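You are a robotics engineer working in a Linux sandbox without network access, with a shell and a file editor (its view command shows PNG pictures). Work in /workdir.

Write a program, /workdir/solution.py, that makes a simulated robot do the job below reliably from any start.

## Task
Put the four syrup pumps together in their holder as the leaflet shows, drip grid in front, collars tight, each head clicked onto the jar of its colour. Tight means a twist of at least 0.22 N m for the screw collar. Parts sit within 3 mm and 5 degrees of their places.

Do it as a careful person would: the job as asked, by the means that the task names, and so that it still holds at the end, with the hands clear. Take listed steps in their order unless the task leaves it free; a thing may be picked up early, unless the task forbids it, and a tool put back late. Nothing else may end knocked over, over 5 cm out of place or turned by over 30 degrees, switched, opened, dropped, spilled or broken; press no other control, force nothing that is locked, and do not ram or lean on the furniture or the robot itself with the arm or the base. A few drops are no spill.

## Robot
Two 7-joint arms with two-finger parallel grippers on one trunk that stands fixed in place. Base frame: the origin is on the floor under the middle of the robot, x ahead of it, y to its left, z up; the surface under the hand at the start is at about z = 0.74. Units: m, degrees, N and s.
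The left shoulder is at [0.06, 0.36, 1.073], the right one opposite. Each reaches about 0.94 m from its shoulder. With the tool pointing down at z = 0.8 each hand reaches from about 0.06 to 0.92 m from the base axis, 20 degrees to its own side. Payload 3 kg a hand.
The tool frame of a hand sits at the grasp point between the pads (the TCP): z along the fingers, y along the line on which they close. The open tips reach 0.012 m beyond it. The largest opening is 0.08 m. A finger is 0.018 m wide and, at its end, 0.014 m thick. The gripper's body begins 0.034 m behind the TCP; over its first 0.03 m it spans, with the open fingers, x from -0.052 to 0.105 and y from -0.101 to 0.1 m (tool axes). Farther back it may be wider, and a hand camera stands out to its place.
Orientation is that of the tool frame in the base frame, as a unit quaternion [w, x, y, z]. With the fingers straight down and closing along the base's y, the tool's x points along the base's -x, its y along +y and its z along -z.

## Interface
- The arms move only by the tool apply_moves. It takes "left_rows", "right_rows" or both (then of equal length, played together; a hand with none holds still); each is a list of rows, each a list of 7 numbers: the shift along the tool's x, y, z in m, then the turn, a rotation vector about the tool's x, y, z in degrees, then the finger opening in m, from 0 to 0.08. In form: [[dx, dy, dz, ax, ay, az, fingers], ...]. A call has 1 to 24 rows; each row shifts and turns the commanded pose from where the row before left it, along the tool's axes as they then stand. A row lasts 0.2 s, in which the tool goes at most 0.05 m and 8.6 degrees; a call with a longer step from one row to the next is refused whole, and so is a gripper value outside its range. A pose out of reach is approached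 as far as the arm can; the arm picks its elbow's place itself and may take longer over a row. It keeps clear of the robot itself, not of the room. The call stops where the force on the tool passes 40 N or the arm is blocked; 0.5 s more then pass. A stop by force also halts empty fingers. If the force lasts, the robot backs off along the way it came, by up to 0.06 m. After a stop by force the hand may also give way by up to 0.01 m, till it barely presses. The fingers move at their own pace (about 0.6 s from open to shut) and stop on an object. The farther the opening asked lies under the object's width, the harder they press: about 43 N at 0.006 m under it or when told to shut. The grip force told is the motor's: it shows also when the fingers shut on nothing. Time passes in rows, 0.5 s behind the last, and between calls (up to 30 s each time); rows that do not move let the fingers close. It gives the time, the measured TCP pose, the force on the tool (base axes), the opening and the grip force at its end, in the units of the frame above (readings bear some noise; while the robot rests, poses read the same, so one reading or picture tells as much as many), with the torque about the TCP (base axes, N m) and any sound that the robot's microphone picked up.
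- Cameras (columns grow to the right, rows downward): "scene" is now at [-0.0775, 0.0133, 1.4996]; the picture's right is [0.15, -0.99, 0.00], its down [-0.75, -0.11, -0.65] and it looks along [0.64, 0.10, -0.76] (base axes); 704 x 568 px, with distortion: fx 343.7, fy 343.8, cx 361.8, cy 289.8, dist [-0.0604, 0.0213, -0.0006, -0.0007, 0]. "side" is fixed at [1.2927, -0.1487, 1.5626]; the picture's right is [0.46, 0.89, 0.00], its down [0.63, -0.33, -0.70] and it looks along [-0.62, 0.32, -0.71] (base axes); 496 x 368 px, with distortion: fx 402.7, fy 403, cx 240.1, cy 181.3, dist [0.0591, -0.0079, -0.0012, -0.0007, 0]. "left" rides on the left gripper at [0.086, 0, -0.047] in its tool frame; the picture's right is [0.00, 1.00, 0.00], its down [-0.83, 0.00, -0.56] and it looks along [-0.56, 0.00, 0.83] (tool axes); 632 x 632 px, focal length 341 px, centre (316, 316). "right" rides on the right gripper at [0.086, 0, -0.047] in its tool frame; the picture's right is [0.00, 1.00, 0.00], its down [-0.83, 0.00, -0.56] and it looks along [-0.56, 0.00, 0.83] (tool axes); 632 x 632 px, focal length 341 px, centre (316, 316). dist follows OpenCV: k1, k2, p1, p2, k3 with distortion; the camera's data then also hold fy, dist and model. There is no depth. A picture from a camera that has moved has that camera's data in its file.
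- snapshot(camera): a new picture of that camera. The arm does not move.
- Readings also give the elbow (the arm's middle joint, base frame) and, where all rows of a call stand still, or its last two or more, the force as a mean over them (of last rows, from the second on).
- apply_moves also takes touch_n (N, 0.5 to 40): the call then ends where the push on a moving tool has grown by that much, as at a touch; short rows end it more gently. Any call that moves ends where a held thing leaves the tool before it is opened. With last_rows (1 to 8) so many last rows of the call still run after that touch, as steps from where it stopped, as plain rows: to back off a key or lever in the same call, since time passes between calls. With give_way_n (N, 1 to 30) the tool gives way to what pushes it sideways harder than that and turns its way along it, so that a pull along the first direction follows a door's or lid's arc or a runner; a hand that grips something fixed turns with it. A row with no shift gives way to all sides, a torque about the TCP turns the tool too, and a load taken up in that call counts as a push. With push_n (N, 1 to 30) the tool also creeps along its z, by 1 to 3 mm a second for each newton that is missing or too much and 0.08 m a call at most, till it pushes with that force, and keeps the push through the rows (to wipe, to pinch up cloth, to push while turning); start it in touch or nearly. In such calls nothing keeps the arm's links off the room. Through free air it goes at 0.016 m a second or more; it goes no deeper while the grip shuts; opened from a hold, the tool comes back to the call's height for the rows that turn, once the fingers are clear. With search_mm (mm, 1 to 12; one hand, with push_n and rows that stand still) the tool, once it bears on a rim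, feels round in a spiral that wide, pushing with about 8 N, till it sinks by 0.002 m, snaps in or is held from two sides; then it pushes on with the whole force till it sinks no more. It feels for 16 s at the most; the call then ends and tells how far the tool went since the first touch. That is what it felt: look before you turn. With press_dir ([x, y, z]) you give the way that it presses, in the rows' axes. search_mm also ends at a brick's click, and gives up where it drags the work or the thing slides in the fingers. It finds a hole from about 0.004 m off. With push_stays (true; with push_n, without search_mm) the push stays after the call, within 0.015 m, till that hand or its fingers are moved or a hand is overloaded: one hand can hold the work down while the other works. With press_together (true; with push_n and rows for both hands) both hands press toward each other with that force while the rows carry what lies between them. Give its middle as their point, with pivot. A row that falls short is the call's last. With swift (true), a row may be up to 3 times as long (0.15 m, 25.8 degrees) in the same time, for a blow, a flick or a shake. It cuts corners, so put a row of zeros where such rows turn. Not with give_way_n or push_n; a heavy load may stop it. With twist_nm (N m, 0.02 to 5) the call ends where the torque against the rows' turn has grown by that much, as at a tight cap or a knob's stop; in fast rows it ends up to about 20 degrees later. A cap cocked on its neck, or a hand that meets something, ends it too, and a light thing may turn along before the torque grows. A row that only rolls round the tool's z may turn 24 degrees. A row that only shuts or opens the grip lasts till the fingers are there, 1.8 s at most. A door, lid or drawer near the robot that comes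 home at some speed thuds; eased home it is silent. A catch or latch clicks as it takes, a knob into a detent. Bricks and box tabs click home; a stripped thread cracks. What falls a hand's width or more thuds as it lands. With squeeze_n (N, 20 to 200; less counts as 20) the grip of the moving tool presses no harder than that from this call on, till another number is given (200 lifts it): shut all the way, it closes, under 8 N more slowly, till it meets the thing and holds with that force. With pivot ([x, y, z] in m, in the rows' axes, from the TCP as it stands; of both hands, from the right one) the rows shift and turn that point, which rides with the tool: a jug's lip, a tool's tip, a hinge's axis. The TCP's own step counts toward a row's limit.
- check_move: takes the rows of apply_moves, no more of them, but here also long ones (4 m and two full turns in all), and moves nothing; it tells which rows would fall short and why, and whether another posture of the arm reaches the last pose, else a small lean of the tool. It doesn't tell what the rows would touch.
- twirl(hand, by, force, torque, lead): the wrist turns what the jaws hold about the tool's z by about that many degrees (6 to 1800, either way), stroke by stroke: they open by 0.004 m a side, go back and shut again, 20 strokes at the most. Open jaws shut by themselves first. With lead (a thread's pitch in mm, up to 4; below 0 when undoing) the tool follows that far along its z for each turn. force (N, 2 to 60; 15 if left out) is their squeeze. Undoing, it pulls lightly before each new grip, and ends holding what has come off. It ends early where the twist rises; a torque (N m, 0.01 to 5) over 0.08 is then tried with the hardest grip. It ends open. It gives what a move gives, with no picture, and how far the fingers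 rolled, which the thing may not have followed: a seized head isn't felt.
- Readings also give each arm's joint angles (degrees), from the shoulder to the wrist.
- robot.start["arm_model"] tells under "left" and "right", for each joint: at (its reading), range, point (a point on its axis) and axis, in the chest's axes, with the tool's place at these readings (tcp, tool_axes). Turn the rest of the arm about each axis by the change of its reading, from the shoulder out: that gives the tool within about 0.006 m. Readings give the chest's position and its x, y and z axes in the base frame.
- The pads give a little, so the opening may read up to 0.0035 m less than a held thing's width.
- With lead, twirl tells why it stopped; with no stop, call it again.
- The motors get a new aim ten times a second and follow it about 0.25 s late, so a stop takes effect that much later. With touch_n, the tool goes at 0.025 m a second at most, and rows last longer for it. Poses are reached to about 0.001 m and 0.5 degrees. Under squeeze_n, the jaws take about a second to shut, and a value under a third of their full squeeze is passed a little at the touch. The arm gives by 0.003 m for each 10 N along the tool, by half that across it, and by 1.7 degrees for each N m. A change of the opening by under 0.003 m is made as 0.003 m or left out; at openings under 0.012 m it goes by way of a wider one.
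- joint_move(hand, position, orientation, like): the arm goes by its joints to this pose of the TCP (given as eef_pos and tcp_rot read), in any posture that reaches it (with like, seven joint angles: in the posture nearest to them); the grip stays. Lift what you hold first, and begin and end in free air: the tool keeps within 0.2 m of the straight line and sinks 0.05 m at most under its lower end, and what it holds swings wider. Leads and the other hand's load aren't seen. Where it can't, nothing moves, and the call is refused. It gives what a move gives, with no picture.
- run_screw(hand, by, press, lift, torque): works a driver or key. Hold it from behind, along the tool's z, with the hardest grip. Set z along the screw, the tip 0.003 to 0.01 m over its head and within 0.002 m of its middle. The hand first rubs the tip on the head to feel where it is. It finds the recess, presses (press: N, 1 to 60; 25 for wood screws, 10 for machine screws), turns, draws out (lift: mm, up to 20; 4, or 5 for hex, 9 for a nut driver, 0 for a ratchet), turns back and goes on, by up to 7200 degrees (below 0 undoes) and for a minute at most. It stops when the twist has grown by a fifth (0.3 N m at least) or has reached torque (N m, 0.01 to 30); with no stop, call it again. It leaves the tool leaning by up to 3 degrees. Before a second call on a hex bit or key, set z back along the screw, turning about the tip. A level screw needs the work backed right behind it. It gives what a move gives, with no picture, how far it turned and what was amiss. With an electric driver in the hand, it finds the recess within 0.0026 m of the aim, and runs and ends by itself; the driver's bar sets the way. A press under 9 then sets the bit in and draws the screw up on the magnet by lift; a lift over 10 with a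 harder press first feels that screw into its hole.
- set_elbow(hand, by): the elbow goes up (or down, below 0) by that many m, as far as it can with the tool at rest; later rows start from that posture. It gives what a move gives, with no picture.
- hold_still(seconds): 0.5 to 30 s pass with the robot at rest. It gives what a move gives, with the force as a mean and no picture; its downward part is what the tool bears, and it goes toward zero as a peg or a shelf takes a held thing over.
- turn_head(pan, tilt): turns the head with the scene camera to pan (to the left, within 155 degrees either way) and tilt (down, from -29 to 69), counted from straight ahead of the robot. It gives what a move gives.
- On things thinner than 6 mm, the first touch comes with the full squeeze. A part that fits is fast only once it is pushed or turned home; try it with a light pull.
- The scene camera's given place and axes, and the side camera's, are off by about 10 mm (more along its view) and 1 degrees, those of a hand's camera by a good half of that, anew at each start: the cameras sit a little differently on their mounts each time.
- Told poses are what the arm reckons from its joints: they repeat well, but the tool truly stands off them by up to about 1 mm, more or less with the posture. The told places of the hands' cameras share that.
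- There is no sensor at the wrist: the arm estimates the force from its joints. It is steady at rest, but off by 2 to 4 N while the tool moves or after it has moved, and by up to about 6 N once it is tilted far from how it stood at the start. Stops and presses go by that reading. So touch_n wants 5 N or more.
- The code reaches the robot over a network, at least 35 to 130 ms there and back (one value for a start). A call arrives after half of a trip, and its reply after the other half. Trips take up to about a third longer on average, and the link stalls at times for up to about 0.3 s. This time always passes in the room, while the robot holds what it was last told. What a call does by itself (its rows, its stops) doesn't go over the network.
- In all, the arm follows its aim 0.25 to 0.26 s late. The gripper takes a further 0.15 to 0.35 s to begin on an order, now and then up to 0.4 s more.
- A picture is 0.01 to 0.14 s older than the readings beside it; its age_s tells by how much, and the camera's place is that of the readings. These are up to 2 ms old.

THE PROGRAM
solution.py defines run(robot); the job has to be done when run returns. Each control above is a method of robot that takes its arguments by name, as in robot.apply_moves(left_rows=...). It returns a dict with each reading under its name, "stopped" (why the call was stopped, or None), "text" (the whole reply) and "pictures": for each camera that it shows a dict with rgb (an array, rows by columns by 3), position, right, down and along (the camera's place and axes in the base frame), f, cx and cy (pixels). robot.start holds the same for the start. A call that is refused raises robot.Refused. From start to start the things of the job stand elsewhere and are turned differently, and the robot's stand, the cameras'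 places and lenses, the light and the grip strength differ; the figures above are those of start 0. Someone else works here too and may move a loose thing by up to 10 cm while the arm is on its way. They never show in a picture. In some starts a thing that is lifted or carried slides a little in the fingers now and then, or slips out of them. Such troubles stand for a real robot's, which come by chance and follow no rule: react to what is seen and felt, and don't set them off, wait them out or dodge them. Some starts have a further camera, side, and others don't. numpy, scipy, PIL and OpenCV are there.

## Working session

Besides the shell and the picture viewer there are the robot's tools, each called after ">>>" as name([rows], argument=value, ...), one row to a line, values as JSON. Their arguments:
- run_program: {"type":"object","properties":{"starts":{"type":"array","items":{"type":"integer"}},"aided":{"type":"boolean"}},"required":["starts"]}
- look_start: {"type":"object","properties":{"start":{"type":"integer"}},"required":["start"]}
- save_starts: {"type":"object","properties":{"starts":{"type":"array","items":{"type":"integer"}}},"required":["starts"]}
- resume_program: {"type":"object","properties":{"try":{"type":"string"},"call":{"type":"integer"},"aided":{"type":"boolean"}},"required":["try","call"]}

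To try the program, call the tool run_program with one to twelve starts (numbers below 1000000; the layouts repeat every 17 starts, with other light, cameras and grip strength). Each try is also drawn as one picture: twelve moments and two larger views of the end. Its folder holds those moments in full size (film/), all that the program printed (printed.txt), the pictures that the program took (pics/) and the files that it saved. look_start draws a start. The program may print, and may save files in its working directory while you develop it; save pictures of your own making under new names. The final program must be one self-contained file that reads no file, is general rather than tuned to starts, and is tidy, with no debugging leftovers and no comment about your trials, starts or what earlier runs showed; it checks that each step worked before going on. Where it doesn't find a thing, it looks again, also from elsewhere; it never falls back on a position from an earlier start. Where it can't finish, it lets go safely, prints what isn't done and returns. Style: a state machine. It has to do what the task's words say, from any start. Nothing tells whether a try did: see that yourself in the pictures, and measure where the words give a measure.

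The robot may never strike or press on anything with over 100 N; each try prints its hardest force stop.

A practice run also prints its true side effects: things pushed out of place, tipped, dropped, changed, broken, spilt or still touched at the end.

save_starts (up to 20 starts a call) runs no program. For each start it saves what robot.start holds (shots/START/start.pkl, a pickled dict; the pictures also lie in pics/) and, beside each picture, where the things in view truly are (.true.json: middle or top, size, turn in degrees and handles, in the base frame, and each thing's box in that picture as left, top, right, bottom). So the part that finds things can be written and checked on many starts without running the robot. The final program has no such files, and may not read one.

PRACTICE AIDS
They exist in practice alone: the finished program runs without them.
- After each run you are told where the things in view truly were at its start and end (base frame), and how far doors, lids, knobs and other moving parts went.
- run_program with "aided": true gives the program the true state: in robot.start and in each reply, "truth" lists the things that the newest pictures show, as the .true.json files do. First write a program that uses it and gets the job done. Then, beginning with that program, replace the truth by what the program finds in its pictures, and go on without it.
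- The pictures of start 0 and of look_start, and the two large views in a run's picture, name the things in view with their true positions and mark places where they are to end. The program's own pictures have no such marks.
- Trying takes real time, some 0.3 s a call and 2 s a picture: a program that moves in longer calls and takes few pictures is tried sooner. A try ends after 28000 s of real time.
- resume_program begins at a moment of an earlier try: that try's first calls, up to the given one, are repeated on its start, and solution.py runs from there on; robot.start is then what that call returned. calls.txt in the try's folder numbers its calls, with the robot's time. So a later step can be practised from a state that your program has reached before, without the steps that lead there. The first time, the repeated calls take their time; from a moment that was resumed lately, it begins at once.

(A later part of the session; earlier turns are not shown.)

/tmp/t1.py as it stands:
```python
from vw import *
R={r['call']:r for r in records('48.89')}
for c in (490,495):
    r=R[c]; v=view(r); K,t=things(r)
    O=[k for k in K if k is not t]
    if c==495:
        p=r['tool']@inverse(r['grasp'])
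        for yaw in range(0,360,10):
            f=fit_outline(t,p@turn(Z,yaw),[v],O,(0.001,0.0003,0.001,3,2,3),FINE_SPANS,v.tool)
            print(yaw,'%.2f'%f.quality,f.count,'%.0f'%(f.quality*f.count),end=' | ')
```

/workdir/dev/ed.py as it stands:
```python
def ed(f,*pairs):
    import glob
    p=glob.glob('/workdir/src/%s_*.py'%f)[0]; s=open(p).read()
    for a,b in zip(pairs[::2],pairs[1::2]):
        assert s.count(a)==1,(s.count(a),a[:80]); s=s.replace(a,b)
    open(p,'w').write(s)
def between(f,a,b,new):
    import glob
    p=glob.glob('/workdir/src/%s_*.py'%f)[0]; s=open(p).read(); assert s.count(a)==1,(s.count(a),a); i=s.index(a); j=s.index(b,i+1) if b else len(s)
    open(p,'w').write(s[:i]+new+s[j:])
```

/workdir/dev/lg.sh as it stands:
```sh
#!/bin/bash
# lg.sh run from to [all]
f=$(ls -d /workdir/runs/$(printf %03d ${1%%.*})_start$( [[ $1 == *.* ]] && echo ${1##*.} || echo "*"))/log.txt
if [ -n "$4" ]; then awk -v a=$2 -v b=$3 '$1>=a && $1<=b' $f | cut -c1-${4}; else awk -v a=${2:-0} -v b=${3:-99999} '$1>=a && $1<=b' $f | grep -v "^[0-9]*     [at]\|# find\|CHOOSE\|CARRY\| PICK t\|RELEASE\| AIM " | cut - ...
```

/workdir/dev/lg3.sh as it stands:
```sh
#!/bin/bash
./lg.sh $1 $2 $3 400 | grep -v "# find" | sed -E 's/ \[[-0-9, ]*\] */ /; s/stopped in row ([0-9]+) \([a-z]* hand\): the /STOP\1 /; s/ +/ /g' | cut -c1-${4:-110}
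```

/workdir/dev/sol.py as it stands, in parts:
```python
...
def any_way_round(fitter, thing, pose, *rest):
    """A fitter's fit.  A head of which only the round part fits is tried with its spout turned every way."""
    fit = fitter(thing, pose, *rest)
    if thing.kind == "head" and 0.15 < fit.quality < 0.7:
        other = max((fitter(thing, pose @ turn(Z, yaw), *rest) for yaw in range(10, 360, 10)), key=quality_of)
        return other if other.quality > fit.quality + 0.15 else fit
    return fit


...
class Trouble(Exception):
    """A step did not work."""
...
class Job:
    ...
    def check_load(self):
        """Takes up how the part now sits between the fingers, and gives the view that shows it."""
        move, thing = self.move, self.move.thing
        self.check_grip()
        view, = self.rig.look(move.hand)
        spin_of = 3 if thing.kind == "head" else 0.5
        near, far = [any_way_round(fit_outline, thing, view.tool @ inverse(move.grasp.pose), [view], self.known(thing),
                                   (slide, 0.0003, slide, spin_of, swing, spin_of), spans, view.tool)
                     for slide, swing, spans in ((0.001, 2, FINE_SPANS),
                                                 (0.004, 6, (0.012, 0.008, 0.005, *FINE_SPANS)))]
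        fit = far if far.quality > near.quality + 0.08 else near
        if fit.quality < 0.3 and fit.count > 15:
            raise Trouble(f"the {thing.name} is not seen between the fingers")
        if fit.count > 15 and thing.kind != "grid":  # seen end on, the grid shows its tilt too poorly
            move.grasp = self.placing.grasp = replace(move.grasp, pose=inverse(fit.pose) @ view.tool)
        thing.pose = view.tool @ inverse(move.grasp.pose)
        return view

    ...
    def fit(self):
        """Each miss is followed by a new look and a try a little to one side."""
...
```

View /tmp/a.png

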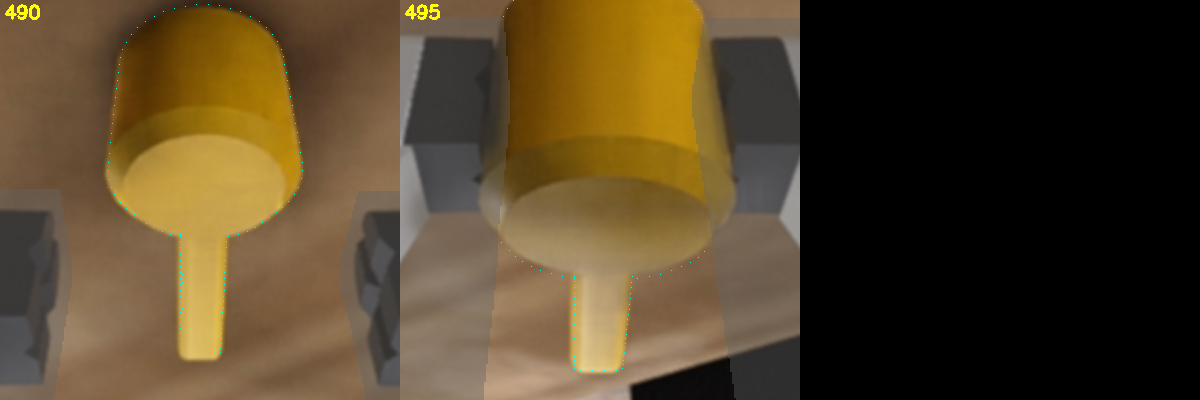

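```bash
cd /workdir/dev; PYTHONPATH=.:$PYTHONPATH python /tmp/t1.py; echo; sed -n '/^def likeness/,/^class View/p' ../src/b_vision.py; grep -n "HUES\|yellow" ../src/*.py | head -20
```

```text
0 0.23 87 20 | 10 0.27 77 21 | 20 0.36 56 20 | 30 0.41 49 20 | 40 0.48 44 21 | 50 0.48 42 20 | 60 0.48 42 20 | 70 0.36 58 21 | 80 0.30 67 20 | 90 0.27 73 20 | 100 0.27 79 21 | 110 0.25 81 20 | 120 0.24 84 20 | 130 0.24 86 21 | 140 0.24 85 20 | 150 0.24 84 20 | 160 0.19 77 15 | 170 0.17 74 13 | 180 0.19 77 15 | 190 0.17 78 14 | 200 0.20 76 15 | 210 0.22 81 18 | 220 0.25 85 21 | 230 0.24 84 20 | 240 0.24 83 20 | 250 0.26 82 21 | 260 0.25 80 20 | 270 0.27 74 20 | 280 0.30 70 21 | 290 0.34 59 20 | 300 0.47 43 20 | 310 0.49 43 21 | 320 0.45 44 20 | 330 0.43 46 20 | 340 0.36 58 21 | 350 0.28 71 20 | 
def likeness(hsv, colour):
    """How well pixels agree with a colour, from 0 to 1."""
    hue, saturation, value = np.moveaxis(hsv, -1, 0)
    if colour in HUES:
        middle, width, least = HUES[colour]
        return (ramp(-abs((hue - middle + 180) % 360 - 180), -width, 8) * ramp(saturation, least, 0.14)
                * ramp(value, 0.1, 0.06))
    if colour == "wood":
        return ramp(-abs(hue - 30), -14, 6) * ramp(-abs(saturation - 0.47), -0.22, 0.08) * ramp(value, 0.13, 0.06)
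    neutral = ramp(-saturation * value / (value + 0.08), -0.24, 0.12)
    return neutral * {"black": ramp(-value, -0.27, 0.14), "white": ramp(value, 0.33, 0.16), "metal": 1.0}[colour]


class View:
../src/a_geometry.py:26:FLAVOURS = ("red", "yellow", "green", "purple")  # the pockets from left to right, seen from the front
../src/b_vision.py:5:HUES = {"red": (358, 14, 0.42), "yellow": (46, 13, 0.68), "green": (132, 28, 0.33), "purple": (268, 26, 0.33),
../src/b_vision.py:7:LABELS = ("unseen", "other", "wood", "black", "white", *HUES)
../src/b_vision.py:17:    if colour in HUES:
../src/b_vision.py:18:        middle, width, least = HUES[colour]
../src/d_search.py:101:        rest[..., :10] -= np.float32(0.8) * sum(self.counts[other][..., :10] for other in HUES if other != colour)
```

```bash
cd /workdir/dev; cat > /tmp/e.py <<'E'
from ed import *
ed('d','''        return other if other.quality > fit.quality + 0.15 else fit
    return fit
''','''        if other.quality > fit.quality + 0.15 and other.quality * other.count > 1.2 * fit.quality * fit.count:
            return other
    return fit
''')
ed('g','''        if fit.quality < 0.3 and fit.count > 15:
            raise Trouble(f"the {thing.name} is not seen between''','''        least = 0.15 if thing.kind == "head" else 0.3  # glare can hide a spout
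        if fit.quality < least and fit.count > 15:
            raise Trouble(f"the {thing.name} is not seen between''')
E
PYTHONPATH=.:$PYTHONPATH python /tmp/e.py; grep -h "check_load.*head" ../runs/04[78]_*/log.txt | awk '{print $4, $6}' | sed 's/q//' | awk '{b=int($2*10); h[$1" "b]++} END{for(k in h) print k,h[k]}' | sort | tr '\n' ';'; echo; grep -h "sits.*head" ../runs/04[78]_*/log.txt | awk '{print $4, $6}' | sed 's/q//' | awk '{b=int($2*10); h[$1" "b]++} END{for(k in h) print k,h[k]}' | sort | tr '\n' ';'; echo;  ./lg3.sh 48.89 505 560 160 | grep -v "apply" | head -30
```

```text
green 10 17;green 6 6;green 7 13;green 8 10;green 9 68;purple 10 16;purple 5 3;purple 6 6;purple 7 15;purple 8 15;purple 9 53;red 10 12;red 6 2;red 7 9;red 8 13;red 9 70;yellow 10 13;yellow 2 3;yellow 3 3;yellow 4 10;yellow 5 13;yellow 6 6;yellow 7 4;yellow 8 9;yellow 9 55;
green 8 11;green 9 68;purple 10 2;purple 8 6;purple 9 65;red 10 4;red 8 5;red 9 66;yellow 5 2;yellow 6 1;yellow 7 1;yellow 8 24;yellow 9 50;
505 RELEASE t1229 right yellow head
510 # sits yellow head q0.52 n122 [0.3 0.3 0.3] [ 0.2 -0.1 0.2] 
510 CHOOSE t1236
510 plan CLICK left yellow head [ 0.655 -0.004 0.92 ] lean0 c0.0 cpu0
510 CLICK t1236 left yellow head
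521 # sits yellow head q0.93 n122 [ 0.8 0.4 -0.6] [0. 0.6 0.8] 
521 CHOOSE t1266
521 plan SWIVEL left yellow head [ 0.656 -0.005 0.897] lean0 c0.0 [ 0. 0. 17.] skew0 yellow c0.1 cpu0
521 SWIVEL t1266 left yellow head
525 !!! TROUBLE the hand was stopped: STOP4 torque grew by the amount asked; the commanded pose is now the measured one
525 RECOVER t1275 left yellow head
527 SURVEY t1278
```

```bash
cd /workdir/dev; for w in "sight" "check_load" "sits" "aim"; do echo "== $w"; grep -H "# $w " ../runs/04[378]_*/log.txt | sed -E 's/.*runs\/0([0-9]+)_start([0-9]+)\/log.txt:([0-9]+) +# [a-z_]+ (.*) q([0-9.]+) n([0-9]+).*/\5 \6 \1.\2:\3 \4/' | awk '$2>25 && $1<0.45 {print}' | sort -n | awk '{printf "%s; ", $0}' | cut -c1-1800; echo; done; ./lg3.sh 48.89 519 527 160;  ./lg3.sh 48.89 556 700 160 | grep -v "apply\|# find\|# sits.*n[0-9][0-9][0-9] " | head -30
```

```text
== sight
0.00 126 48.88:508 green head; 0.00 126 48.88:508 green head; 0.00 154 47.70:470 collar; 0.00 155 47.70:470 collar; 0.00 155 47.77:468 collar; 0.00 156 43.59:421 body; 0.00 156 43.59:421 body; 0.00 166 47.76:213 green jar; 0.00 166 47.76:213 green jar; 0.00 179 48.83:364 body; 0.00 179 48.83:364 body; 0.00 208 43.59:324 body; 0.00 208 43.59:324 body; 0.01 154 43.66:430 collar; 0.04 87 47.73:140 grid; 0.05 155 43.66:430 collar; 0.06 167 43.68:181 purple jar; 0.06 167 43.68:181 purple jar; 0.08 165 43.59:147 yellow jar; 0.09 154 43.63:350 collar; 0.10 168 43.67:361 green jar; 0.10 168 43.67:361 green jar; 0.11 155 43.63:350 collar; 0.11 168 43.59:147 yellow jar; 0.15 153 47.77:468 collar; 0.19 119 47.81:573 red head; 0.19 200 48.85:85 body; 0.19 201 47.71:81 body; 0.24 203 48.90:133 body; 0.28 189 43.66:63 body; 0.28 202 47.76:79 body; 0.28 202 48.82:58 body; 0.29 188 47.79:58 body; 0.29 188 48.83:63 body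; 0.30 191 43.67:59 body; 0.34 90 43.44:82 grid; 0.36 151 43.56:167 body; 0.39 109 43.58:788 green head; 0.40 109 47.70:857 green head; 0.40 172 43.68:229 purple jar; 0.41 104 48.83:747 purple head; 0.41 108 48.84:656 yellow head; 0.42 167 48.84:181 purple jar; 0.42 89 43.67:192 grid; 0.43 104 47.81:689 red head; 0.43 89 43.67:192 grid; 0.44 200 48.88:94 body; 0.44 207 43.57:117 body; 0.44 207 47.75:192 body; 

== check_load
0.01 57 43.67:197 grid; 0.17 104 47.75:469 collar; 0.19 71 43.67:197 grid; 0.23 66 48.92:665 yellow head; 0.23 87 48.89:495 yellow head; 0.23 87 48.89:495 yellow head; 0.31 109 43.68:234 purple jar; 0.31 79 48.84:590 yellow head; 0.32 73 48.84:590 yellow head; 0.34 111 43.68:234 purple jar; 0.34 66 47.81:101 grid; 0.34 66 47.81:95 grid; 0.36 114 47.72:444 collar; 0.38 142 48.93:74 body; 0.38 142 48.93:74 body; 0.38 50 47.79:628 yellow head; 0.39 74 43.69:99 grid; 0.40 109 48.89:424 collar; 0.40 124 48.84:186 purple jar; 0.40 56 47.79:122 grid; 0.41 142 48.93:70 body; 0.43 142 48.93:70 body; 0.43 161 43.59:98 body; 0.43 161 43.59:98 body; 0.44 109 43.68:419 collar; 0.44 109 43.68:452 collar; 0.44 153 47.73:436 body; 0.44 162 47.76:74 body; 0.44 162 47.76:74 body; 0.44 163 47.76:70 body; 0.44 83 47.72:512 yellow head; 0.44 83 47.72:512 yellow head; 

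== sits
0.42 1121 48.83:404 yellow jar; 0.43 1141 48.83:309 yellow jar; 

== aim
0.37 97 47.78:521 collar; 0.39 105 48.93:627 collar; 0.42 89 48.90:627 collar; 

519 apply l 9 [0.6543, -0.0043, 0.9854] [1.2, -0.4, -0.6] 0.0 
521 # sits yellow head q0.93 n122 [ 0.8 0.4 -0.6] [0. 0.6 0.8] 
521 CHOOSE t1266
521 plan SWIVEL left yellow head [ 0.656 -0.005 0.897] lean0 c0.0 [ 0. 0. 17.] skew0 yellow c0.1 cpu0
521 SWIVEL t1266 left yellow head
522 apply l 8 [0.6565, -0.0053, 0.9672] [0.0, 0.3, -1.3] 0.046 
523 apply l 18 T8 [0.6566, -0.0047, 0.8968] [2.0, 0.0, 1.4] 0.046 
524 apply l 1 [0.6566, -0.0047, 0.8969] [2.1, -0.3, 1.4] 0.0315 
525 apply l 24 [0.6564, -0.0045, 0.8971] [1.0, -1.1, 0.5] 0.0315 STOP4 torque grew by the amount asked; the commanded pose is n
525 !!! TROUBLE the hand was stopped: STOP4 torque grew by the amount asked; the commanded pose is now the measured one
525 RECOVER t1275 left yellow head
526 apply l 1 [0.6564, -0.0046, 0.8971] [0.9, -1.0, 0.6] 0.0455 
527 apply l 9 [0.6562, -0.0044, 0.9671] [-0.4, -0.6, -0.3] 0.0455 
527 SURVEY t1278
565 # sits collar q0.77 n1304 [-1.5 0.9 -0.4] [0.2 0.7 0.3] 
565 # sits yellow head q0.87 n1107 [-0.4 0.5 0.1] [-1. 0.2 -3.1] 
565 # sits collar q0.80 n1244 [ 0.1 -0.7 0.2] [-0.4 0.3 -0. ] 
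565 # sits green head q0.88 n1213 [-0.1 -0.6 -0.1] [ 0.1 0.6 -0.3] 
565 CHOOSE t1319
565 plan SWIVEL left yellow head [ 0.657 -0.005 0.897] lean0 c0.0 [ 0. 0. 17.] skew0 yellow c0.1 cpu0
565 SWIVEL t1319 left yellow head
570 !!! TROUBLE the hand was stopped: STOP8 torque grew by the amount asked; the commanded pose is now the measured one
570 RECOVER t1334 left yellow head
572 SURVEY t1338
610 # sits collar q0.75 n1310 [-0. -0.2 -0.3] [0.1 0.3 0.3] 
610 # sits yellow head q0.88 n1128 [-3.5 2.9 0.2] [ -1.5 -0.2 -11.9] 
610 # sits collar q0.80 n1246 [-0.1 -0.2 0.3] [ 0.1 -0.1 -0.1] 
610 # sits green head q0.88 n1224 [-0. -0.1 0. ] [ 0.4 0.6 -0. ] 
610 CHOOSE t1378
610 plan SWIVEL right yellow head [ 0.656 -0.006 0.897] lean0 c0.0 [ 0. 0. 17.] skew0 yellow c0.1 cpu0
610 SWIVEL t1378 right yellow head
615 RELEASE t1396 right yellow head
619 CHOOSE t1401
619 plan PICK left red head [0.597 0.26 0.757] lean0 c1.0 [ 0. 0. 17.] skew0 red c1.1 cpu1
619 PICK t1401 left red head
623 # sight red head q1.00 n123 [-0.6 0.4 0. ] [0. 0. 0.1] 
627 # sight red head q0.87 n119 [ 0. -0.1 0. ] [ 0. 0. -0.] 
632 # check_load red head q0.93 n80 [ 0.6 0.5 -0.4] [ 0.1 0.8 -0.2] 
632 # check_load red head q1.00 n79 [ 1.8 1.6 -1.6] [ 0.1 -0.3 -1.2] 
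632 CARRY t1424 left red head
634 AIM t1428 left red head
637 # check_load red head q1.00 n80 [ 0.4 0.4 -0.5] [-0.1 -0.2 -0.6] 
637 # check_load red head q0.97 n81 [ 1.4 1.2 -1.4] [ 0.3 -1.3 -1.5] 
637 # aim collar q0.72 n125 [-1.3 0.3 0. ] [0. 0. 0.] 
```

```bash
cd /workdir/src; cat a_geometry.py; sed -n '1,/^def find_edges/p' b_vision.py
```

```text
"""Assembles four syrup pumps in their holder, in the order of the leaflet.

The hand cameras are calibrated on a survey of the table.  Every thing is found by fitting its
outline to the pictures.  A planner chooses hand, grasp and way from these poses, and a state
machine (class Job) fits one part after the other and checks each before it goes on.
Units are m, N and degrees.  A pose is a 4 x 4 matrix, in the base frame unless said otherwise.
"""
import bisect
import contextlib
import copy
import enum
import functools
import itertools
import math
from dataclasses import dataclass, field, replace

import cv2
import numpy as np
from scipy import ndimage
from scipy.optimize import least_squares
from scipy.spatial import ConvexHull, KDTree
from scipy.spatial.transform import Rotation

HANDS = ("left", "right")
SIDES, OTHER = dict(zip(HANDS, (1, -1))), dict(zip(HANDS, HANDS[::-1]))
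FLAVOURS = ("red", "yellow", "green", "purple")  # the pockets from left to right, seen from the front
TABLE_Z = 0.74
X, Y, Z = np.eye(3)


# ---------------------------------------------------------------- poses

def make_pose(position=(0, 0, 0), rotation=np.eye(3)):
    pose = np.eye(4)
    pose[:3, :3], pose[:3, 3] = rotation, position
    return pose


def shift(x=0.0, y=0.0, z=0.0):
    return make_pose((x, y, z))


def turn(axis, degrees):
    return make_pose(rotation=cv2.Rodrigues(np.multiply(axis, math.radians(degrees) / math.hypot(*axis)))[0])


def twist(values):
    """The pose for a shift and a rotation vector in radians."""
    return make_pose(values[:3], Rotation.from_rotvec(values[3:]).as_matrix())


def at_height(pose, height):
    return shift(z=height - pose[2, 3]) @ pose


def inverse(pose):
    return make_pose(-pose[:3, 3] @ pose[:3, :3], pose[:3, :3].T)


def apply(pose, points):
    return np.asarray(points) @ pose[:3, :3].T + pose[:3, 3]


def unit(vectors):
    vectors = np.asarray(vectors, float)
    return vectors / np.maximum(np.linalg.norm(vectors, axis=-1, keepdims=True), 1e-12)


def distance(a, b):
    return float(np.linalg.norm(a[:3, 3] - b[:3, 3]))


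def angle(a, b):
    cosine = (np.trace(a[:3, :3].T @ b[:3, :3]) - 1) / 2
    return math.degrees(math.acos(np.clip(cosine, -1, 1)))


def alike(a, b, length, degrees):
    return distance(a, b) < length and angle(a, b) < degrees


def lean(pose):
    """How far the pose's z axis leans from straight up."""
    return math.degrees(math.acos(np.clip(pose[2, 2], -1, 1)))


def heading(vector):
    return math.degrees(math.atan2(vector[1], vector[0]))


def blend(a, b, shares):
    """Poses on the straight way from a to b."""
    shares = np.asarray(shares, float)[:, None]
    rotation = Rotation.from_matrix(a[:3, :3].T @ b[:3, :3]).as_rotvec()
    poses = np.tile(np.eye(4), (len(shares), 1, 1))
    poses[:, :3, :3] = a[:3, :3] @ Rotation.from_rotvec(shares * rotation).as_matrix()
    poses[:, :3, 3] = a[:3, 3] + shares * (b[:3, 3] - a[:3, 3])
    return poses


def downward(position, yaw=0.0, pitch=0.0):
    """A tool pose with the fingers down.  At yaw 0 the camera is on the robot's side and a
    positive pitch points the fingers ahead."""
    return make_pose(position) @ turn(Z, yaw) @ turn(Y, 180 - pitch)


# ---------------------------------------------------------------- shapes

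class Solid:
    """A convex piece.  Only pieces with a colour are looked for in pictures."""

    def __init__(self, corners, colour=None):
        self.corners, self.colour = np.array(corners, float), colour
        self.low, self.high = self.corners.min(0), self.corners.max(0)
        self.marking = self.high[2] - self.low[2] < 0.0005  # it stands for a patch on another piece
        size = np.linalg.norm(self.high - self.low)
        hull = ConvexHull(self.corners)
        self.planes = np.unique(hull.equations.round(6), axis=0)
        self.edges = self._sample_edges(hull, np.clip(size / 50, 0.002, 0.008))
        self.cloud = self._sample_faces(hull, np.clip(size / 50, 0.004, 0.010))

    @staticmethod
    def _sample_edges(hull, spacing):
        """Rows of point, direction and the normals of the two faces that meet there."""
        rows, normals = [], hull.equations[:, :3]
        for face, neighbours in enumerate(hull.neighbors):
            for corner, other in enumerate(neighbours):
                if other > face and normals[face] @ normals[other] < 0.9999:
                    a, b = hull.points[np.delete(hull.simplices[face], corner)]
                    count = max(1, round(np.linalg.norm(b - a) / spacing))
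                    rows += [(a + (b - a) * (k + 0.5) / count, unit(b - a), normals[face], normals[other])
                             for k in range(count)]
        return np.array(rows)

    @staticmethod
    def _sample_faces(hull, spacing):
        points = [hull.points]
        for triangle in hull.points[hull.simplices]:
            count = math.ceil(np.linalg.norm(triangle - np.roll(triangle, 1, 0), axis=1).max() / spacing * 1.5)
            i, j = np.triu_indices(count + 1)
            points.append(np.c_[i, j - i, count - j] / count @ triangle)
        points = np.vstack(points)
        first = np.unique(np.round(points / spacing), axis=0, return_index=True)[1]
        return points[np.union1d(first, np.arange(len(hull.points)))]

    def depth(self, points):
        """About how far the points lie inside; below 0 outside."""
        return -(points @ self.planes[:, :3].T + self.planes[:, 3]).max(1)

    def entry(self, eye, points):
        """Where the rays from the eye (0) through the points (1) enter; infinite if they miss."""
        rate = (points - eye) @ self.planes[:, :3].T
        cross = -(self.planes[:, :3] @ eye + self.planes[:, 3]) / np.where(abs(rate) < 1e-12, 1e-12, rate)
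        enter = np.where(rate < 0, cross, 0).max(1)
        return np.where(enter < np.where(rate >= 0, cross, np.inf).min(1), enter, np.inf)


def box(xs, ys, zs, colour=None):
    return Solid(list(itertools.product(xs, ys, zs)), colour)


def lathe(profile, colour=None):
    """A round piece about z, from pairs of height and radius."""
    angles = np.radians(np.arange(0, 360, 15))
    return Solid([(r * 1.004 * math.cos(a), r * 1.004 * math.sin(a), z) for z, r in profile for a in angles], colour)


class Shape:
    """A union of solids."""

    def __init__(self, *solids):
        self.solids = solids
        self.corners = np.vstack([solid.corners for solid in solids])
        self.cloud = np.vstack([solid.cloud for solid in solids])
        self.middle = (self.corners.min(0) + self.corners.max(0)) / 2
        self.radius = np.linalg.norm(self.corners - self.middle, axis=1).max()

    def depth(self, points):
        return np.max([solid.depth(points) for solid in self.solids], axis=0)

    def height(self, pose):
        """How far the lowest point is above the table."""
        return apply(pose, self.corners)[:, 2].min() - TABLE_Z

    def scatter(self, least, most):
        """Points near the surface that lie between two depths."""
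        chance = np.random.default_rng(0)
        solids = [solid for solid in self.solids if not solid.marking and solid.colour != "metal"]
        skin = np.vstack([chance.choice(part, 300) for solid in solids for part in (solid.cloud, solid.corners)])
        points = skin + chance.uniform(-0.012, 0.012, skin.shape)
        depth = self.depth(points)
        return chance.permutation(points[(least < depth) & (depth < most)])[:110]


# The holder's origin is on the table under the middle of the pockets; its x points to the front.
POCKETS = dict(zip(FLAVOURS, (-0.135, -0.045, 0.045, 0.135)))
FLOOR, BLOCK_TOP, TRAY_MIDDLE = 0.004, 0.032, 0.071
JAR_HALF, JAR_SHOULDER, JAR_TOP = 0.028, 0.088, 0.104
GRID_TOP, COLLAR_TOP, HEAD_TOP, STEM_TOP = 0.020, 0.019, 0.028, 0.061


def holder_shape():
    half = 0.029
    ribs = [-0.18, *(y + side * half for y in POCKETS.values() for side in (-1, 1)), 0.18]
    return Shape(
        box((-0.037, 0.101), (-0.18, 0.18), (0, FLOOR)),
        box((-0.037, -half), (-0.18, 0.18), (0, BLOCK_TOP)), box((half, 0.043), (-0.18, 0.18), (0, BLOCK_TOP)),
        *(box((-half, half), ribs[k:k + 2], (0, BLOCK_TOP)) for k in range(0, len(ribs), 2)),
        box((0.097, 0.101), (-0.18, 0.18), (0, 0.012)),
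        *(box((0.043, 0.097), (side * 0.166, side * 0.18), (0, 0.012)) for side in (-1, 1)),
        *(box((-0.01, 0.01), (side * 0.18, side * 0.2), (0, 0.007)) for side in (-1, 1)),
        *(box((0.0295, 0.042), (y - half, y + half), (BLOCK_TOP, BLOCK_TOP + 0.0003), colour)
          for colour, y in POCKETS.items()))


def jar_shape(colour):
    a, b = JAR_HALF, JAR_HALF - 0.0028
    rings = [(b, b, 0), (a, b, 0.0028), (b, a, 0.0028), (a, b, 0.085), (b, a, 0.085), (b, b, JAR_SHOULDER)]
    corners = [(i * x, j * y, z) for x, y, z in rings for i in (-1, 1) for j in (-1, 1)]
    return Shape(Solid(corners, colour), lathe([(JAR_SHOULDER, 0.0155), (JAR_TOP, 0.0155)], colour))


def head_shape(colour):
    return Shape(lathe([(0, 0.016), (0.025, 0.016), (HEAD_TOP, 0.013)], colour),
                 box((0.014, 0.0595), (-0.0042, 0.0042), (0.0165, 0.0245), colour),
                 box((0.052, 0.0595), (-0.004, 0.004), (0.010, 0.017), colour))


# Origins: a pump body's in the middle of its chamber, with z toward the stem; the leaflet's in
# the middle of its lower edge; all others' in the middle of their foot.
SHAPES = {
    "holder": holder_shape(),
    "stand": Shape(box((-0.065, 0.065), (-0.065, 0.065), (0, 0.098), "blue")),
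    "leaflet": Shape(Solid([(x, y, z) for y in (-0.21, 0.21) for x, z in ((0, 0.003), (-0.15, 0.263), (-0.153, 0.26))],
                           "white"),
                     Solid([(x, y, z) for y in (-0.205, 0.205) for x, z in ((-0.004, 0), (-0.15, 0.25), (-0.16, 0))])),
    "grid": Shape(Solid([(i * x, j * y, z) for i in (-1, 1) for j in (-1, 1) for x, y, z in
                         ((0.025, 0.165, 0), (0.025, 0.165, 0.018), (0.023, 0.163, GRID_TOP))], "black")),
    "collar": Shape(lathe([(0, 0.022), (0.0175, 0.022)], "black"),
                    lathe([(0.0175, 0.022), (COLLAR_TOP, 0.0205)], "metal"),
                    lathe([(COLLAR_TOP, 0.0094), (COLLAR_TOP + 0.0001, 0.0094)], "black")),
    "body": Shape(lathe([(-0.027, 0.004), (-0.015, 0.011), (0.015, 0.011)], "white"),
                  lathe([(-0.0765, 0.003), (-0.074, 0.004), (-0.027, 0.004)], "white"),
                  lathe([(0.015, 0.016), (0.018, 0.016)], "white"), lathe([(0.018, 0.009), (0.033, 0.009)], "white"),
                  lathe([(0.033, 0.0057), (STEM_TOP, 0.0057)], "metal")),
    "open pads": Shape(*(box((-0.0095, 0.0083), (side * 0.0403, side * 0.0496), (-0.0041, 0.0112), "black")
                         for side in (-1, 1))),
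    **{f"{colour} jar": jar_shape(colour) for colour in FLAVOURS},
    **{f"{colour} head": head_shape(colour) for colour in FLAVOURS},
}


@dataclass(eq=False)
class Thing:
    name: str
    pose: np.ndarray = None  # None while its place is not known

    @property
    def shape(self):
        return SHAPES[self.name]

    @property
    def kind(self):
        return self.name.split()[-1]

    @property
    def middle(self):
        return apply(self.pose, self.shape.middle)


# Boxes in the tool frame, as their lowest and highest corners.
HAND_BOXES = [((-0.023, -0.102, -0.100), (0.023, 0.102, -0.034)),  # palm
              ((-0.027, -0.102, -0.100), (0.027, 0.102, -0.060)),
              ((-0.053, -0.019, -0.100), (-0.023, 0.019, -0.045)),  # plug
              ((0.070, -0.017, -0.095), (0.109, 0.017, -0.044)),  # camera
              ((0.023, -0.017, -0.104), (0.080, 0.017, -0.070)),  # camera bracket
              ((-0.046, -0.046, -0.210), (0.046, 0.046, -0.100)),  # last link
              ((-0.030, -0.095, -0.155), (0.030, 0.095, -0.100))]


def finger_boxes(opening):
    steps = ((0.009, 0.015, 0.004, 0.012), (0.009, 0.018, -0.008, 0.004), (0.0105, 0.0195, -0.013, -0.008),
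             (0.0105, 0.022, -0.022, -0.013), (0.0105, 0.0265, -0.036, -0.022))  # half width, thickness, top, bottom
    return [((-half, near, top), (half, near + thick, bottom))
            for half, thick, top, bottom in steps for near in (opening / 2, -opening / 2 - thick)]


OPEN_HAND = HAND_BOXES + finger_boxes(0.08)
SHAPES["hand"] = Shape(*(box(*np.transpose(corners)) for corners in OPEN_HAND))


# ---------------------------------------------------------------- pictures

HUES = {"red": (358, 14, 0.42), "yellow": (46, 13, 0.68), "green": (132, 28, 0.33), "purple": (268, 26, 0.33),
        "blue": (219, 17, 0.5)}  # middle and half width of the hue, least saturation
LABELS = ("unseen", "other", "wood", "black", "white", *HUES)


def ramp(values, middle, width):
    return np.clip((values - middle) / width + 0.5, 0, 1)


def likeness(hsv, colour):
    """How well pixels agree with a colour, from 0 to 1."""
    hue, saturation, value = np.moveaxis(hsv, -1, 0)
    if colour in HUES:
        middle, width, least = HUES[colour]
        return (ramp(-abs((hue - middle + 180) % 360 - 180), -width, 8) * ramp(saturation, least, 0.14)
                * ramp(value, 0.1, 0.06))
    if colour == "wood":
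        return ramp(-abs(hue - 30), -14, 6) * ramp(-abs(saturation - 0.47), -0.22, 0.08) * ramp(value, 0.13, 0.06)
    neutral = ramp(-saturation * value / (value + 0.08), -0.24, 0.12)
    return neutral * {"black": ramp(-value, -0.27, 0.14), "white": ramp(value, 0.33, 0.16), "metal": 1.0}[colour]


class View:
    """One picture of a hand camera.  cameras gives the mount and the colour gains of the calibrated ones."""

    def __init__(self, picture, hand, tool, opening, cameras):
        self.raw = cv2.GaussianBlur(picture["rgb"], (0, 0), 0.6)
        self.hand, self.tool, self.opening, self.cameras = hand, tool, opening, cameras
        axes = np.array([picture["right"], picture["down"], picture["along"]]).T
        self.told = make_pose(picture["position"], Rotation.from_matrix(axes).as_matrix())
        self.focal, self.centre = picture["f"], np.array([picture["cx"], picture["cy"]]) - 0.5
        self.update()

    def update(self):
        """Takes up the calibration and masks out the hand itself."""
        mount, gains = self.cameras.get(self.hand, (np.eye(4), np.ones(3)))
        self.pose, self.rgb = self.told @ mount, cv2.transform(self.raw, np.diag(gains))
        border = 5 if self.hand in self.cameras else 35
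        self.free = np.ones(self.rgb.shape[:2], np.uint8)
        for low, high in finger_boxes(self.opening) + HAND_BOXES[:1]:
            self.paint(self.free, apply(self.tool, list(itertools.product(*zip(low, high)))), 0)
        self.free = cv2.erode(self.free, np.ones((2 * border + 1, 2 * border + 1), np.uint8))

    def project(self, points):
        local = (points - self.pose[:3, 3]) @ self.pose[:3, :3]
        depth = np.maximum(local[..., 2], 1e-3)
        return local[..., :2] / depth[..., None] * self.focal + self.centre, depth

    def paint(self, image, points, value):
        pixels, depth = self.project(points)
        if (depth > 0.01).sum() > 2:
            cv2.fillConvexPoly(image, cv2.convexHull(pixels[depth > 0.01].round().astype(np.int32)), value)

    def read(self, image, points):
        """The image's values where the points appear; 0 outside the picture."""
        pixels, depth = self.project(points)
        column, row = np.moveaxis(np.rint(pixels).astype(np.int32), -1, 0)
        inside = (depth > 0.02) & (column >= 0) & (column < image.shape[1]) & (row >= 0) & (row < image.shape[0])
        return image[row * inside, column * inside] * inside

    def flatten(self, image, corner, size):
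        """The image's values on a level grid of cells that begins at the corner."""
        lens = np.array([[self.focal, 0, self.centre[0]], [0, self.focal, self.centre[1]], [0, 0, 1]])
        mapping = lens @ self.pose[:3, :3].T @ np.c_[CELL * Y, CELL * X, corner - self.pose[:3, 3]]
        ahead = mapping[2, 0] * np.arange(size[1]) + mapping[2, 1] * np.arange(size[0])[:, None] + mapping[2, 2] > 0.02
        return cv2.warpPerspective(image, mapping, size[::-1], flags=cv2.INTER_NEAREST | cv2.WARP_INVERSE_MAP) * ahead

    def labels(self, known):
        """Each pixel's place in LABELS.  White on the leaflet or a jar tells nothing, and on the
        holder only what is lighter than its grey counts as white."""
        hsv = cv2.cvtColor(self.rgb.astype(np.float32) / 255, cv2.COLOR_RGB2HSV)
        scores = [np.full(hsv.shape[:2], 0.45, np.float32)] + [likeness(hsv, colour) for colour in LABELS[2:]]
        labels = (np.argmax(scores, axis=0) + 1).astype(np.uint8) * self.free
        white = labels == LABELS.index("white")
        for thing in known:
            if thing.kind in ("leaflet", "jar", "holder"):
                covered = np.zeros_like(labels)
                self.paint(covered, apply(thing.pose, thing.shape.cloud), 1)
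                covered = white & (covered > 0)
                if thing.kind != "holder":
                    labels[covered] = LABELS.index("unseen")
                elif covered.any():
                    grey = np.median(hsv[covered, 2])
                    labels[covered & (hsv[..., 2] < 1.15 * grey)] = LABELS.index("other" if grey < 0.65 else "unseen")
        return labels


# ---------------------------------------------------------------- outlines

SPANS = (0.008, 0.005, 0.003, 0.002)  # how far from an outline its edges are looked for, round by round


def outline(view, thing, pose, others):
    """The points of a thing's outline that the view should show: place, direction and colour."""
    eye = apply(inverse(pose), view.pose[:3, 3])
    edges, colours = [np.zeros((0, 4, 3))], []
    for solid in thing.shape.solids:
        if solid.colour:
            facing = np.einsum("nkj,nj->nk", solid.edges[:, 2:], eye - solid.edges[:, 0]) > 0
            edge = solid.edges[facing[:, 0] != facing[:, 1]]
            edge = edge[view.read(view.free, apply(pose, edge[:, 0])) > 0]
            beside = edge[:, 0] + 0.001 * unit(edge[:, 2] + edge[:, 3])
            for other in thing.shape.solids:
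                if other is not solid and other.colour and len(edge):
                    clear = other.entry(eye, beside) > (1 if solid.marking else 1000)
                    edge, beside = edge[clear], beside[clear]
            edges.append(edge)
            colours += [solid.colour] * len(edge)
    edge, colours = np.vstack(edges), np.array(colours)
    points = apply(pose, edge[:, 0])
    outward = unit(np.cross(edge[:, 1], edge[:, 0] - eye))
    outward *= np.sign(np.sum(outward * (edge[:, 2] + edge[:, 3]), axis=1))[:, None]
    shown = ~hidden(view, points, others)
    return points[shown], outward[shown] @ pose[:3, :3].T, colours[shown]


def hidden(view, points, things):
    """Which points lie behind one of the things."""
    behind, eye = np.zeros(len(points), bool), view.pose[:3, 3]
    rays = unit(points - eye)
    for thing in things:
        near = np.linalg.norm(np.cross(rays, thing.middle - eye), axis=1) < thing.shape.radius
        if near.any():
            local = inverse(thing.pose)
            start, ends = apply(local, eye), apply(local, points[near])
            reach = 1 - 0.004 / np.linalg.norm(ends - start, axis=1)
            behind[near] |= np.any([solid.entry(start, ends) < reach for solid in thing.shape.solids], axis=0)
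    return behind


def bare_share(view, thing, others):
    """The share of a thing's place in a view that shows the bare table instead."""
    points = apply(thing.pose, thing.shape.scatter(0.002, 1))
    points = points[(view.read(view.free, points) > 0) & ~hidden(view, points, others)]
    return np.sum(view.read(view.labels([]), points) == LABELS.index("wood")) / (len(points) + 10)


def find_edges(view, points, outward, colours, span):
```

```bash
cd /workdir/src; cat f_rig.py; sed -n '1,150p' g_job.py
```

```text
# ---------------------------------------------------------------- the robot

MOST_ROWS = 24
EMPTY, LOADED, SLOW = (0.045, 8.0), (0.03, 6.0), (0.01, 3.0)  # how far a row goes and turns
GIVE = 0.00025  # how far the arm yields to a newton
OVERHEAD_Z = 1.10
# The left hand's places, each with yaw and pitch; the right hand mirrors them.
SURVEY = ((0.46, 0.48, 1.08, 0, -15), (0.46, 0.17, 1.08, 0, -15), (0.68, 0.15, 1.08, 0, -10),
          (0.68, 0.48, 1.08, 0, -10), (0.74, 0.40, 1.08, -80, 0), (0.76, 0.33, 1.08, -170, 0),
          (0.72, 0.17, 1.06, -120, -5), (0.58, 0.17, 1.06, -60, 0), (0.55, 0.30, 1.08, 30, 0))
PARK = (0.58, 0.56, 1.13, 0, 0)


class Trouble(Exception):
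    """A step did not work."""


def mirrored(hand, x, y, z, yaw, pitch):
    return downward((x, SIDES[hand] * y, z), SIDES[hand] * yaw, pitch)


def paced(poses, step, degrees):
    """Runs of row poses along a way.  Each fits into one call and begins and ends gently."""
    lengths = [max(distance(a, b) / step, angle(a, b) / degrees, 1e-6) for a, b in itertools.pairwise(poses)]
    marks = np.cumsum([0, *lengths])
    runs = math.ceil(marks[-1] / (MOST_ROWS - 2))
    rows = np.arange(math.ceil(marks[-1] / runs + 1.5))
    speeds = np.minimum(1, np.minimum((rows + 1) / 2, (len(rows) - rows) / 3))
    for run in range(runs):
        places = np.interp((run + np.cumsum(speeds) / speeds.sum()) * marks[-1] / runs, marks, range(len(poses)))
        firsts = np.minimum(places.astype(int), len(poses) - 2)
        yield [blend(poses[first], poses[first + 1], [place - first])[0] for place, first in zip(places, firsts)]


class Rig:
    """The two hands and their cameras.  Rows are steps from the commanded pose, so that is kept."""

    def __init__(self, robot):
        self.robot, self.readings, self.cameras = robot, robot.start, {}
        self.commanded = {hand: self.pose(hand) for hand in HANDS}
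        self.fingers = {hand: self.opening(hand) for hand in HANDS}

    def pose(self, hand):
        rotation = Rotation.from_quat(np.roll(self.readings[f"{hand}_tcp_rot"], -1))
        return make_pose(self.readings[f"{hand}_eef_pos"], rotation.as_matrix())

    def opening(self, hand):
        return float(np.clip(self.readings[f"{hand}_opening"], 0, 0.08))

    def told(self, words):
        return words in self.readings["text"]

    def call(self, control, **arguments):
        try:
            self.readings = getattr(self.robot, control)(**arguments)
        except self.robot.Refused as refusal:
            raise Trouble(f"{control} was refused: {refusal}") from refusal

    def sync(self, hand):
        self.commanded[hand] = self.pose(hand)

    def row(self, hand, step):
        return np.r_[step[:3, 3], Rotation.from_matrix(step[:3, :3]).as_rotvec(True), self.fingers[hand]].tolist()

    def play(self, runs, **options):
        """One call that leads each hand through its poses.  Tells whether a touch ended it."""
        rows, count = {}, max(map(len, runs.values()))
        for hand, poses in runs.items():
            poses = [self.commanded[hand], *poses, *[poses[-1]] * (count - len(poses))]
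            steps = [inverse(a) @ b for a, b in itertools.pairwise(poses)]
            rows[f"{hand}_rows"] = [self.row(hand, step) for step in steps]
        self.call("apply_moves", **rows, **options)
        stopped = self.readings["stopped"]
        for hand, poses in runs.items():
            self.commanded[hand] = self.pose(hand) if stopped else poses[-1]
        if stopped and not ("touch_n" in options and ("the force on the tool" in stopped or "blocked" in stopped)):
            raise Trouble(f"the hand was stopped: {stopped}")
        return bool(stopped)

    def follow(self, hand, poses, pace):
        """Leads a hand along a way through free air."""
        for way in (poses, poses[-1:]):
            if not alike(self.commanded[hand], self.pose(hand), 0.0015, 0.7):
                self.sync(hand)
            for run in paced([self.commanded[hand], *way], *pace):
                self.play({hand: run})
            if alike(self.pose(hand), poses[-1], 0.005, 3):
                return
            if not alike(self.pose(hand), poses[-1], 0.02, 8):
                break
        if not alike(self.pose(hand), poses[-1], 0.008, 4):
            raise Trouble(f"the {hand} hand fell short")

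    def push(self, hand, poses, step, **options):
        """Leads a hand through poses in short rows.  Tells whether a touch ended that."""
        rows = []
        for a, b in itertools.pairwise([self.commanded[hand], *poses]):
            count = math.ceil(max(distance(a, b) / step, angle(a, b) / 2, 1))
            rows += list(blend(a, b, np.arange(1, count + 1) / count))
        return any(self.play({hand: rows[first:first + MOST_ROWS]}, **options)
                   for first in range(0, len(rows), MOST_ROWS))

    def grip(self, hand, opening):
        self.fingers[hand] = min(opening, 0.08)
        self.play({hand: [self.commanded[hand]]})

    def press(self, hand, force):
        """Presses straight down for a moment."""
        down = (-self.pose(hand)[2, :3]).tolist()
        self.call("apply_moves", **{f"{hand}_rows": [self.row(hand, np.eye(4))] * 10}, push_n=force, press_dir=down)
        self.ease_off(hand)

    def ease_off(self, hand):
        """Takes the load off an arm that has pressed down.  Tells whether something has clicked."""
        clicked = self.told("snap")
        self.sync(hand)
        self.play({hand: [shift(z=GIVE * max(0, self.readings[f"{hand}_force"][2])) @ self.commanded[hand]] * 2})
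        self.sync(hand)
        return clicked or self.told("snap")

    def joints(self, hand):
        return np.radians(self.readings[f"{hand}_joint angles"])

    def raise_elbow(self, hand, by):
        self.call("set_elbow", hand=hand, by=float(by))
        self.sync(hand)

    def take_posture(self, hand, joints):
        """Brings an arm into another posture for the same pose of its hand."""
        with contextlib.suppress(Trouble):
            self.call("joint_move", hand=hand, position=self.readings[f"{hand}_eef_pos"],
                      orientation=self.readings[f"{hand}_tcp_rot"], like=np.degrees(joints).tolist())
        self.sync(hand)

    def twirl(self, hand, degrees, lead, torque):
        """Turns a collar.  Tells how far the fingers rolled and whether the torque was reached."""
        self.call("twirl", hand=hand, by=degrees, force=15, torque=torque, lead=lead)
        self.sync(hand)
        self.fingers[hand] = self.opening(hand)
        return abs(self.readings["fingers rolled"]), self.told("rose to the torque")

    def look(self, *hands):
        self.call("hold_still", seconds=0.5)
        pictures = {hand: self.robot.snapshot(camera=hand)["pictures"][hand] for hand in hands}
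        return [View(pictures[hand], hand, self.pose(hand), self.opening(hand), self.cameras) for hand in hands]

    def move_both(self, goals):
        ways = [list(paced([self.commanded[hand], goals[hand]], *EMPTY)) for hand in HANDS]
        for runs in itertools.zip_longest(*ways):
            self.play({hand: run for hand, run in zip(HANDS, runs) if run})

    def survey(self, offset):
        """Views of the whole table from overhead; the offset moves them back and outward."""
        self.fingers, views = dict.fromkeys(HANDS, 0.08), []
        self.move_both({hand: shift(z=max(0, OVERHEAD_Z - self.pose(hand)[2, 3])) @ self.pose(hand) for hand in HANDS})
        for x, y, *rest in SURVEY:
            for hand in HANDS:
                self.sync(hand)
            self.move_both({hand: mirrored(hand, x - offset, y + offset, *rest) for hand in HANDS})
            views += self.look(*HANDS)
        return views


# ---------------------------------------------------------------- the job

STEPS = ("grid", "jar", "body", "collar", "head")  # the leaflet's order
BASES = {"body": "jar", "collar": "body", "head": "collar"}  # what a part is lined up with
NAMES = (*FIXTURES, *(f"{colour} jar" for colour in FLAVOURS), "grid", *(f"{colour} head" for colour in FLAVOURS),
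         *["collar"] * 4, *["body"] * 4)  # in the order in which they are looked for
AREA = (0.2, -0.8), (1.08, 0.8)
FINE_SPANS = (0.003, 0.002, 0.001)
TRIES = ((0, 0), (1, 0), (-1.2, 0), (0.3, 1.2), (0.3, -1.2), (2, 0))  # mm away from the camera and across its view
COLLAR_LEAD = 0.7  # mm; a held collar is that much nearer to the camera than it looks
THREAD = 0.006  # how far a collar screws down
TORQUE, LEAST_TORQUE = 0.35, 0.28  # N m; a little of it is lost as the fingers open
MOST_SURVEYS, MOST_MOVES = 12, 70


def within_play(thing, off):
    """Whether a part that is so far off its seat can be brought home without lifting it."""
    play = {"grid": (0.025, 0.06, 0.03), "collar": (0.0055, 0.0055, 0.02), "head": (0.0055, 0.0055, 0.03)}
    return np.linalg.norm(off[:3, 3] / play.get(thing.kind, 0.0055)) < 1


class State(enum.Enum):
    SURVEY = enum.auto()  # look at the whole table
    CHOOSE = enum.auto()  # plan the next move
    PICK = enum.auto()  # take a loose part
    HAND_OVER = enum.auto()  # turn the grid over by passing it to the other hand
    CARRY = enum.auto()  # bring it over its seat or a free place
    AIM = enum.auto()  # line it up by sight
    FIT = enum.auto()  # lower it by feel
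    RELEASE = enum.auto()  # let go, and see that it stays
    SLIDE = enum.auto()  # drag the grid to where it can be taken
    SETTLE = enum.auto()  # bring the grid down into its tray
    TIGHTEN = enum.auto()  # screw a collar tight
    CLICK = enum.auto()  # press a head home
    SWIVEL = enum.auto()  # turn a spout to the front
    RECOVER = enum.auto()  # free the hand after a step that did not work
    FINISH = enum.auto()  # take the hands away
    END = enum.auto()


class Job:
    """The state machine.  Each state has the method of its name, which gives the next state or
    raises Trouble."""

    def __init__(self, robot):
        self.rig = Rig(robot)
        chest = make_pose(robot.start["chest position"], np.transpose(robot.start["chest axes"]))
        self.arms = {hand: Arm(robot.start["arm_model"][hand], chest) for hand in HANDS}
        self.things = [Thing(name) for name in NAMES]
        self.holder, self.table = self.things[0], None
        self.seats = {}  # the seat of each part that is in it
        self.fast = set()  # the parts that have settled, are tight or are pressed home
        self.clicked = set()  # the heads that were heard to click as they were put on
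        self.move = self.placing = None  # what a hand works on, and where it is to set that down
        self.taking = None  # how the other hand is to take it over on the way
        self.loaded = self.calibrated = self.inspected = False
        self.least = TIGHT  # the narrowest gap to plan with
        self.failed = []  # the moves that did not work
        self.surveys = self.moves = self.replans = self.slides = self.turns = self.misses = 0

    def run(self):
        state = State.SURVEY
        while state is not State.END:
            try:
                state = getattr(self, state.name.lower())()
            except Trouble as trouble:
                print(f"{state.name.lower()}: {trouble}")
                state = {State.RECOVER: State.SURVEY, State.FINISH: State.END}.get(state, State.RECOVER)
        undone = self.undone()
        print("Not done: " + ", ".join(undone) if undone else "The four pumps stand finished in their holder.")

    # ------------------------------------------------------------ what is known

    def known(self, but=None):
        return [thing for thing in self.things if thing.pose is not None and thing is not but]

    def loose(self, kind):
        return [thing for thing in self.things if thing.kind == kind and thing not in self.seats]

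    def seated(self, kind, seat):
        return next((thing for thing, own in self.seats.items() if thing.kind == kind and own == seat), None)

    def unfastened(self):
        return [thing for thing in self.seats if thing.kind in ("grid", "collar", "head") and thing not in self.fast]

    def askew(self):
        """The heads whose spouts do not point to the front."""
        return [thing for thing in self.seats if thing.kind == "head" and angle(thing.pose, self.holder.pose) > 3.5]

    def undone(self):
        return ([f"{thing.name} not fitted" for kind in STEPS for thing in self.loose(kind)]
                + [f"{thing.name} not fast" for thing in self.unfastened()]
                + [f"{thing.name} askew" for thing in self.askew()])

    def seat_pose(self, kind, seat):
        place = (TRAY_MIDDLE, 0) if kind == "grid" else (0, POCKETS[seat])
        pose = self.holder.pose @ shift(*place, SEAT_Z[kind])
        base = self.seated(BASES.get(kind), seat)
        return shift(*(base.pose - pose)[:2, 3]) @ pose if base else pose

    def seat_of(self, thing):
        return self.seat_pose(thing.kind, self.seats[thing])

    def free_seats(self, thing):
        seats = {"grid": ["tray"], "body": FLAVOURS, "collar": FLAVOURS}.get(thing.kind, thing.name.split()[:1])
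        return [(seat, self.seat_pose(thing.kind, seat)) for seat in seats if not self.seated(thing.kind, seat)]

    def planner(self, thing=None):
        """A planner that, while a move is under way, does not give it up for a narrower gap."""
        return Planner(self.arms, self.known(), self.table, thing, self.failed, self.least - TIGHT * bool(self.move))

    def in_the_way(self, thing, kind):
        """Whether a part lies on the holder or on a part of this step, or is a pump body that has
        to be laid out anew and may be harder to get at behind the jars."""
        lowered = Thing(thing.name, shift(z=-0.004) @ thing.pose)
        under = [other for other in self.known(thing) if other is self.holder or other in self.loose(kind)]
        return (any(overlap(lowered, other) > 0 for other in under)
                or thing.kind == "body" and not self.planner(thing).holds(thing.pose, True))

    # ------------------------------------------------------------ looking

    def locate(self, views):
        """Checks the last part of each seat and every loose thing, and searches for those that have gone."""
        for thing in {seat: thing for thing, seat in self.seats.items()}.values():
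            if not self.sits(thing, views):
                print(f"The {thing.name} is not in its seat.")
                del self.seats[thing]
                self.fast.discard(thing)
        for thing in self.known(self.holder):
            if thing not in self.seats:
                fit = fit_loose(thing, thing.pose, views, self.known(thing))
                thing.pose = fit.pose
                if not (sure(thing, fit) and supported(thing, self.known(thing))):
                    thing.pose = None
        volume = None
        for name in dict.fromkeys(NAMES):
            lost = [thing for thing in self.things if thing.name == name and thing.pose is None]
            if lost:
                if volume is None or name == "body":
                    volume = Volume(views, *AREA, self.known())
                    self.table = volume.table_outline() if self.table is None else self.table
                    volume.keep_within(self.table)
                seats = self.free_seats(lost[0]) if name not in FIXTURES and self.holder.pose is not None else []
                fits = find(volume, name, len(lost), views, self.known(), [pose for _, pose in seats])
                for thing, fit in zip(lost, fits):
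                    thing.pose = fit.pose
                    volume.take(thing)
                    self.note_seat(thing, seats)
```

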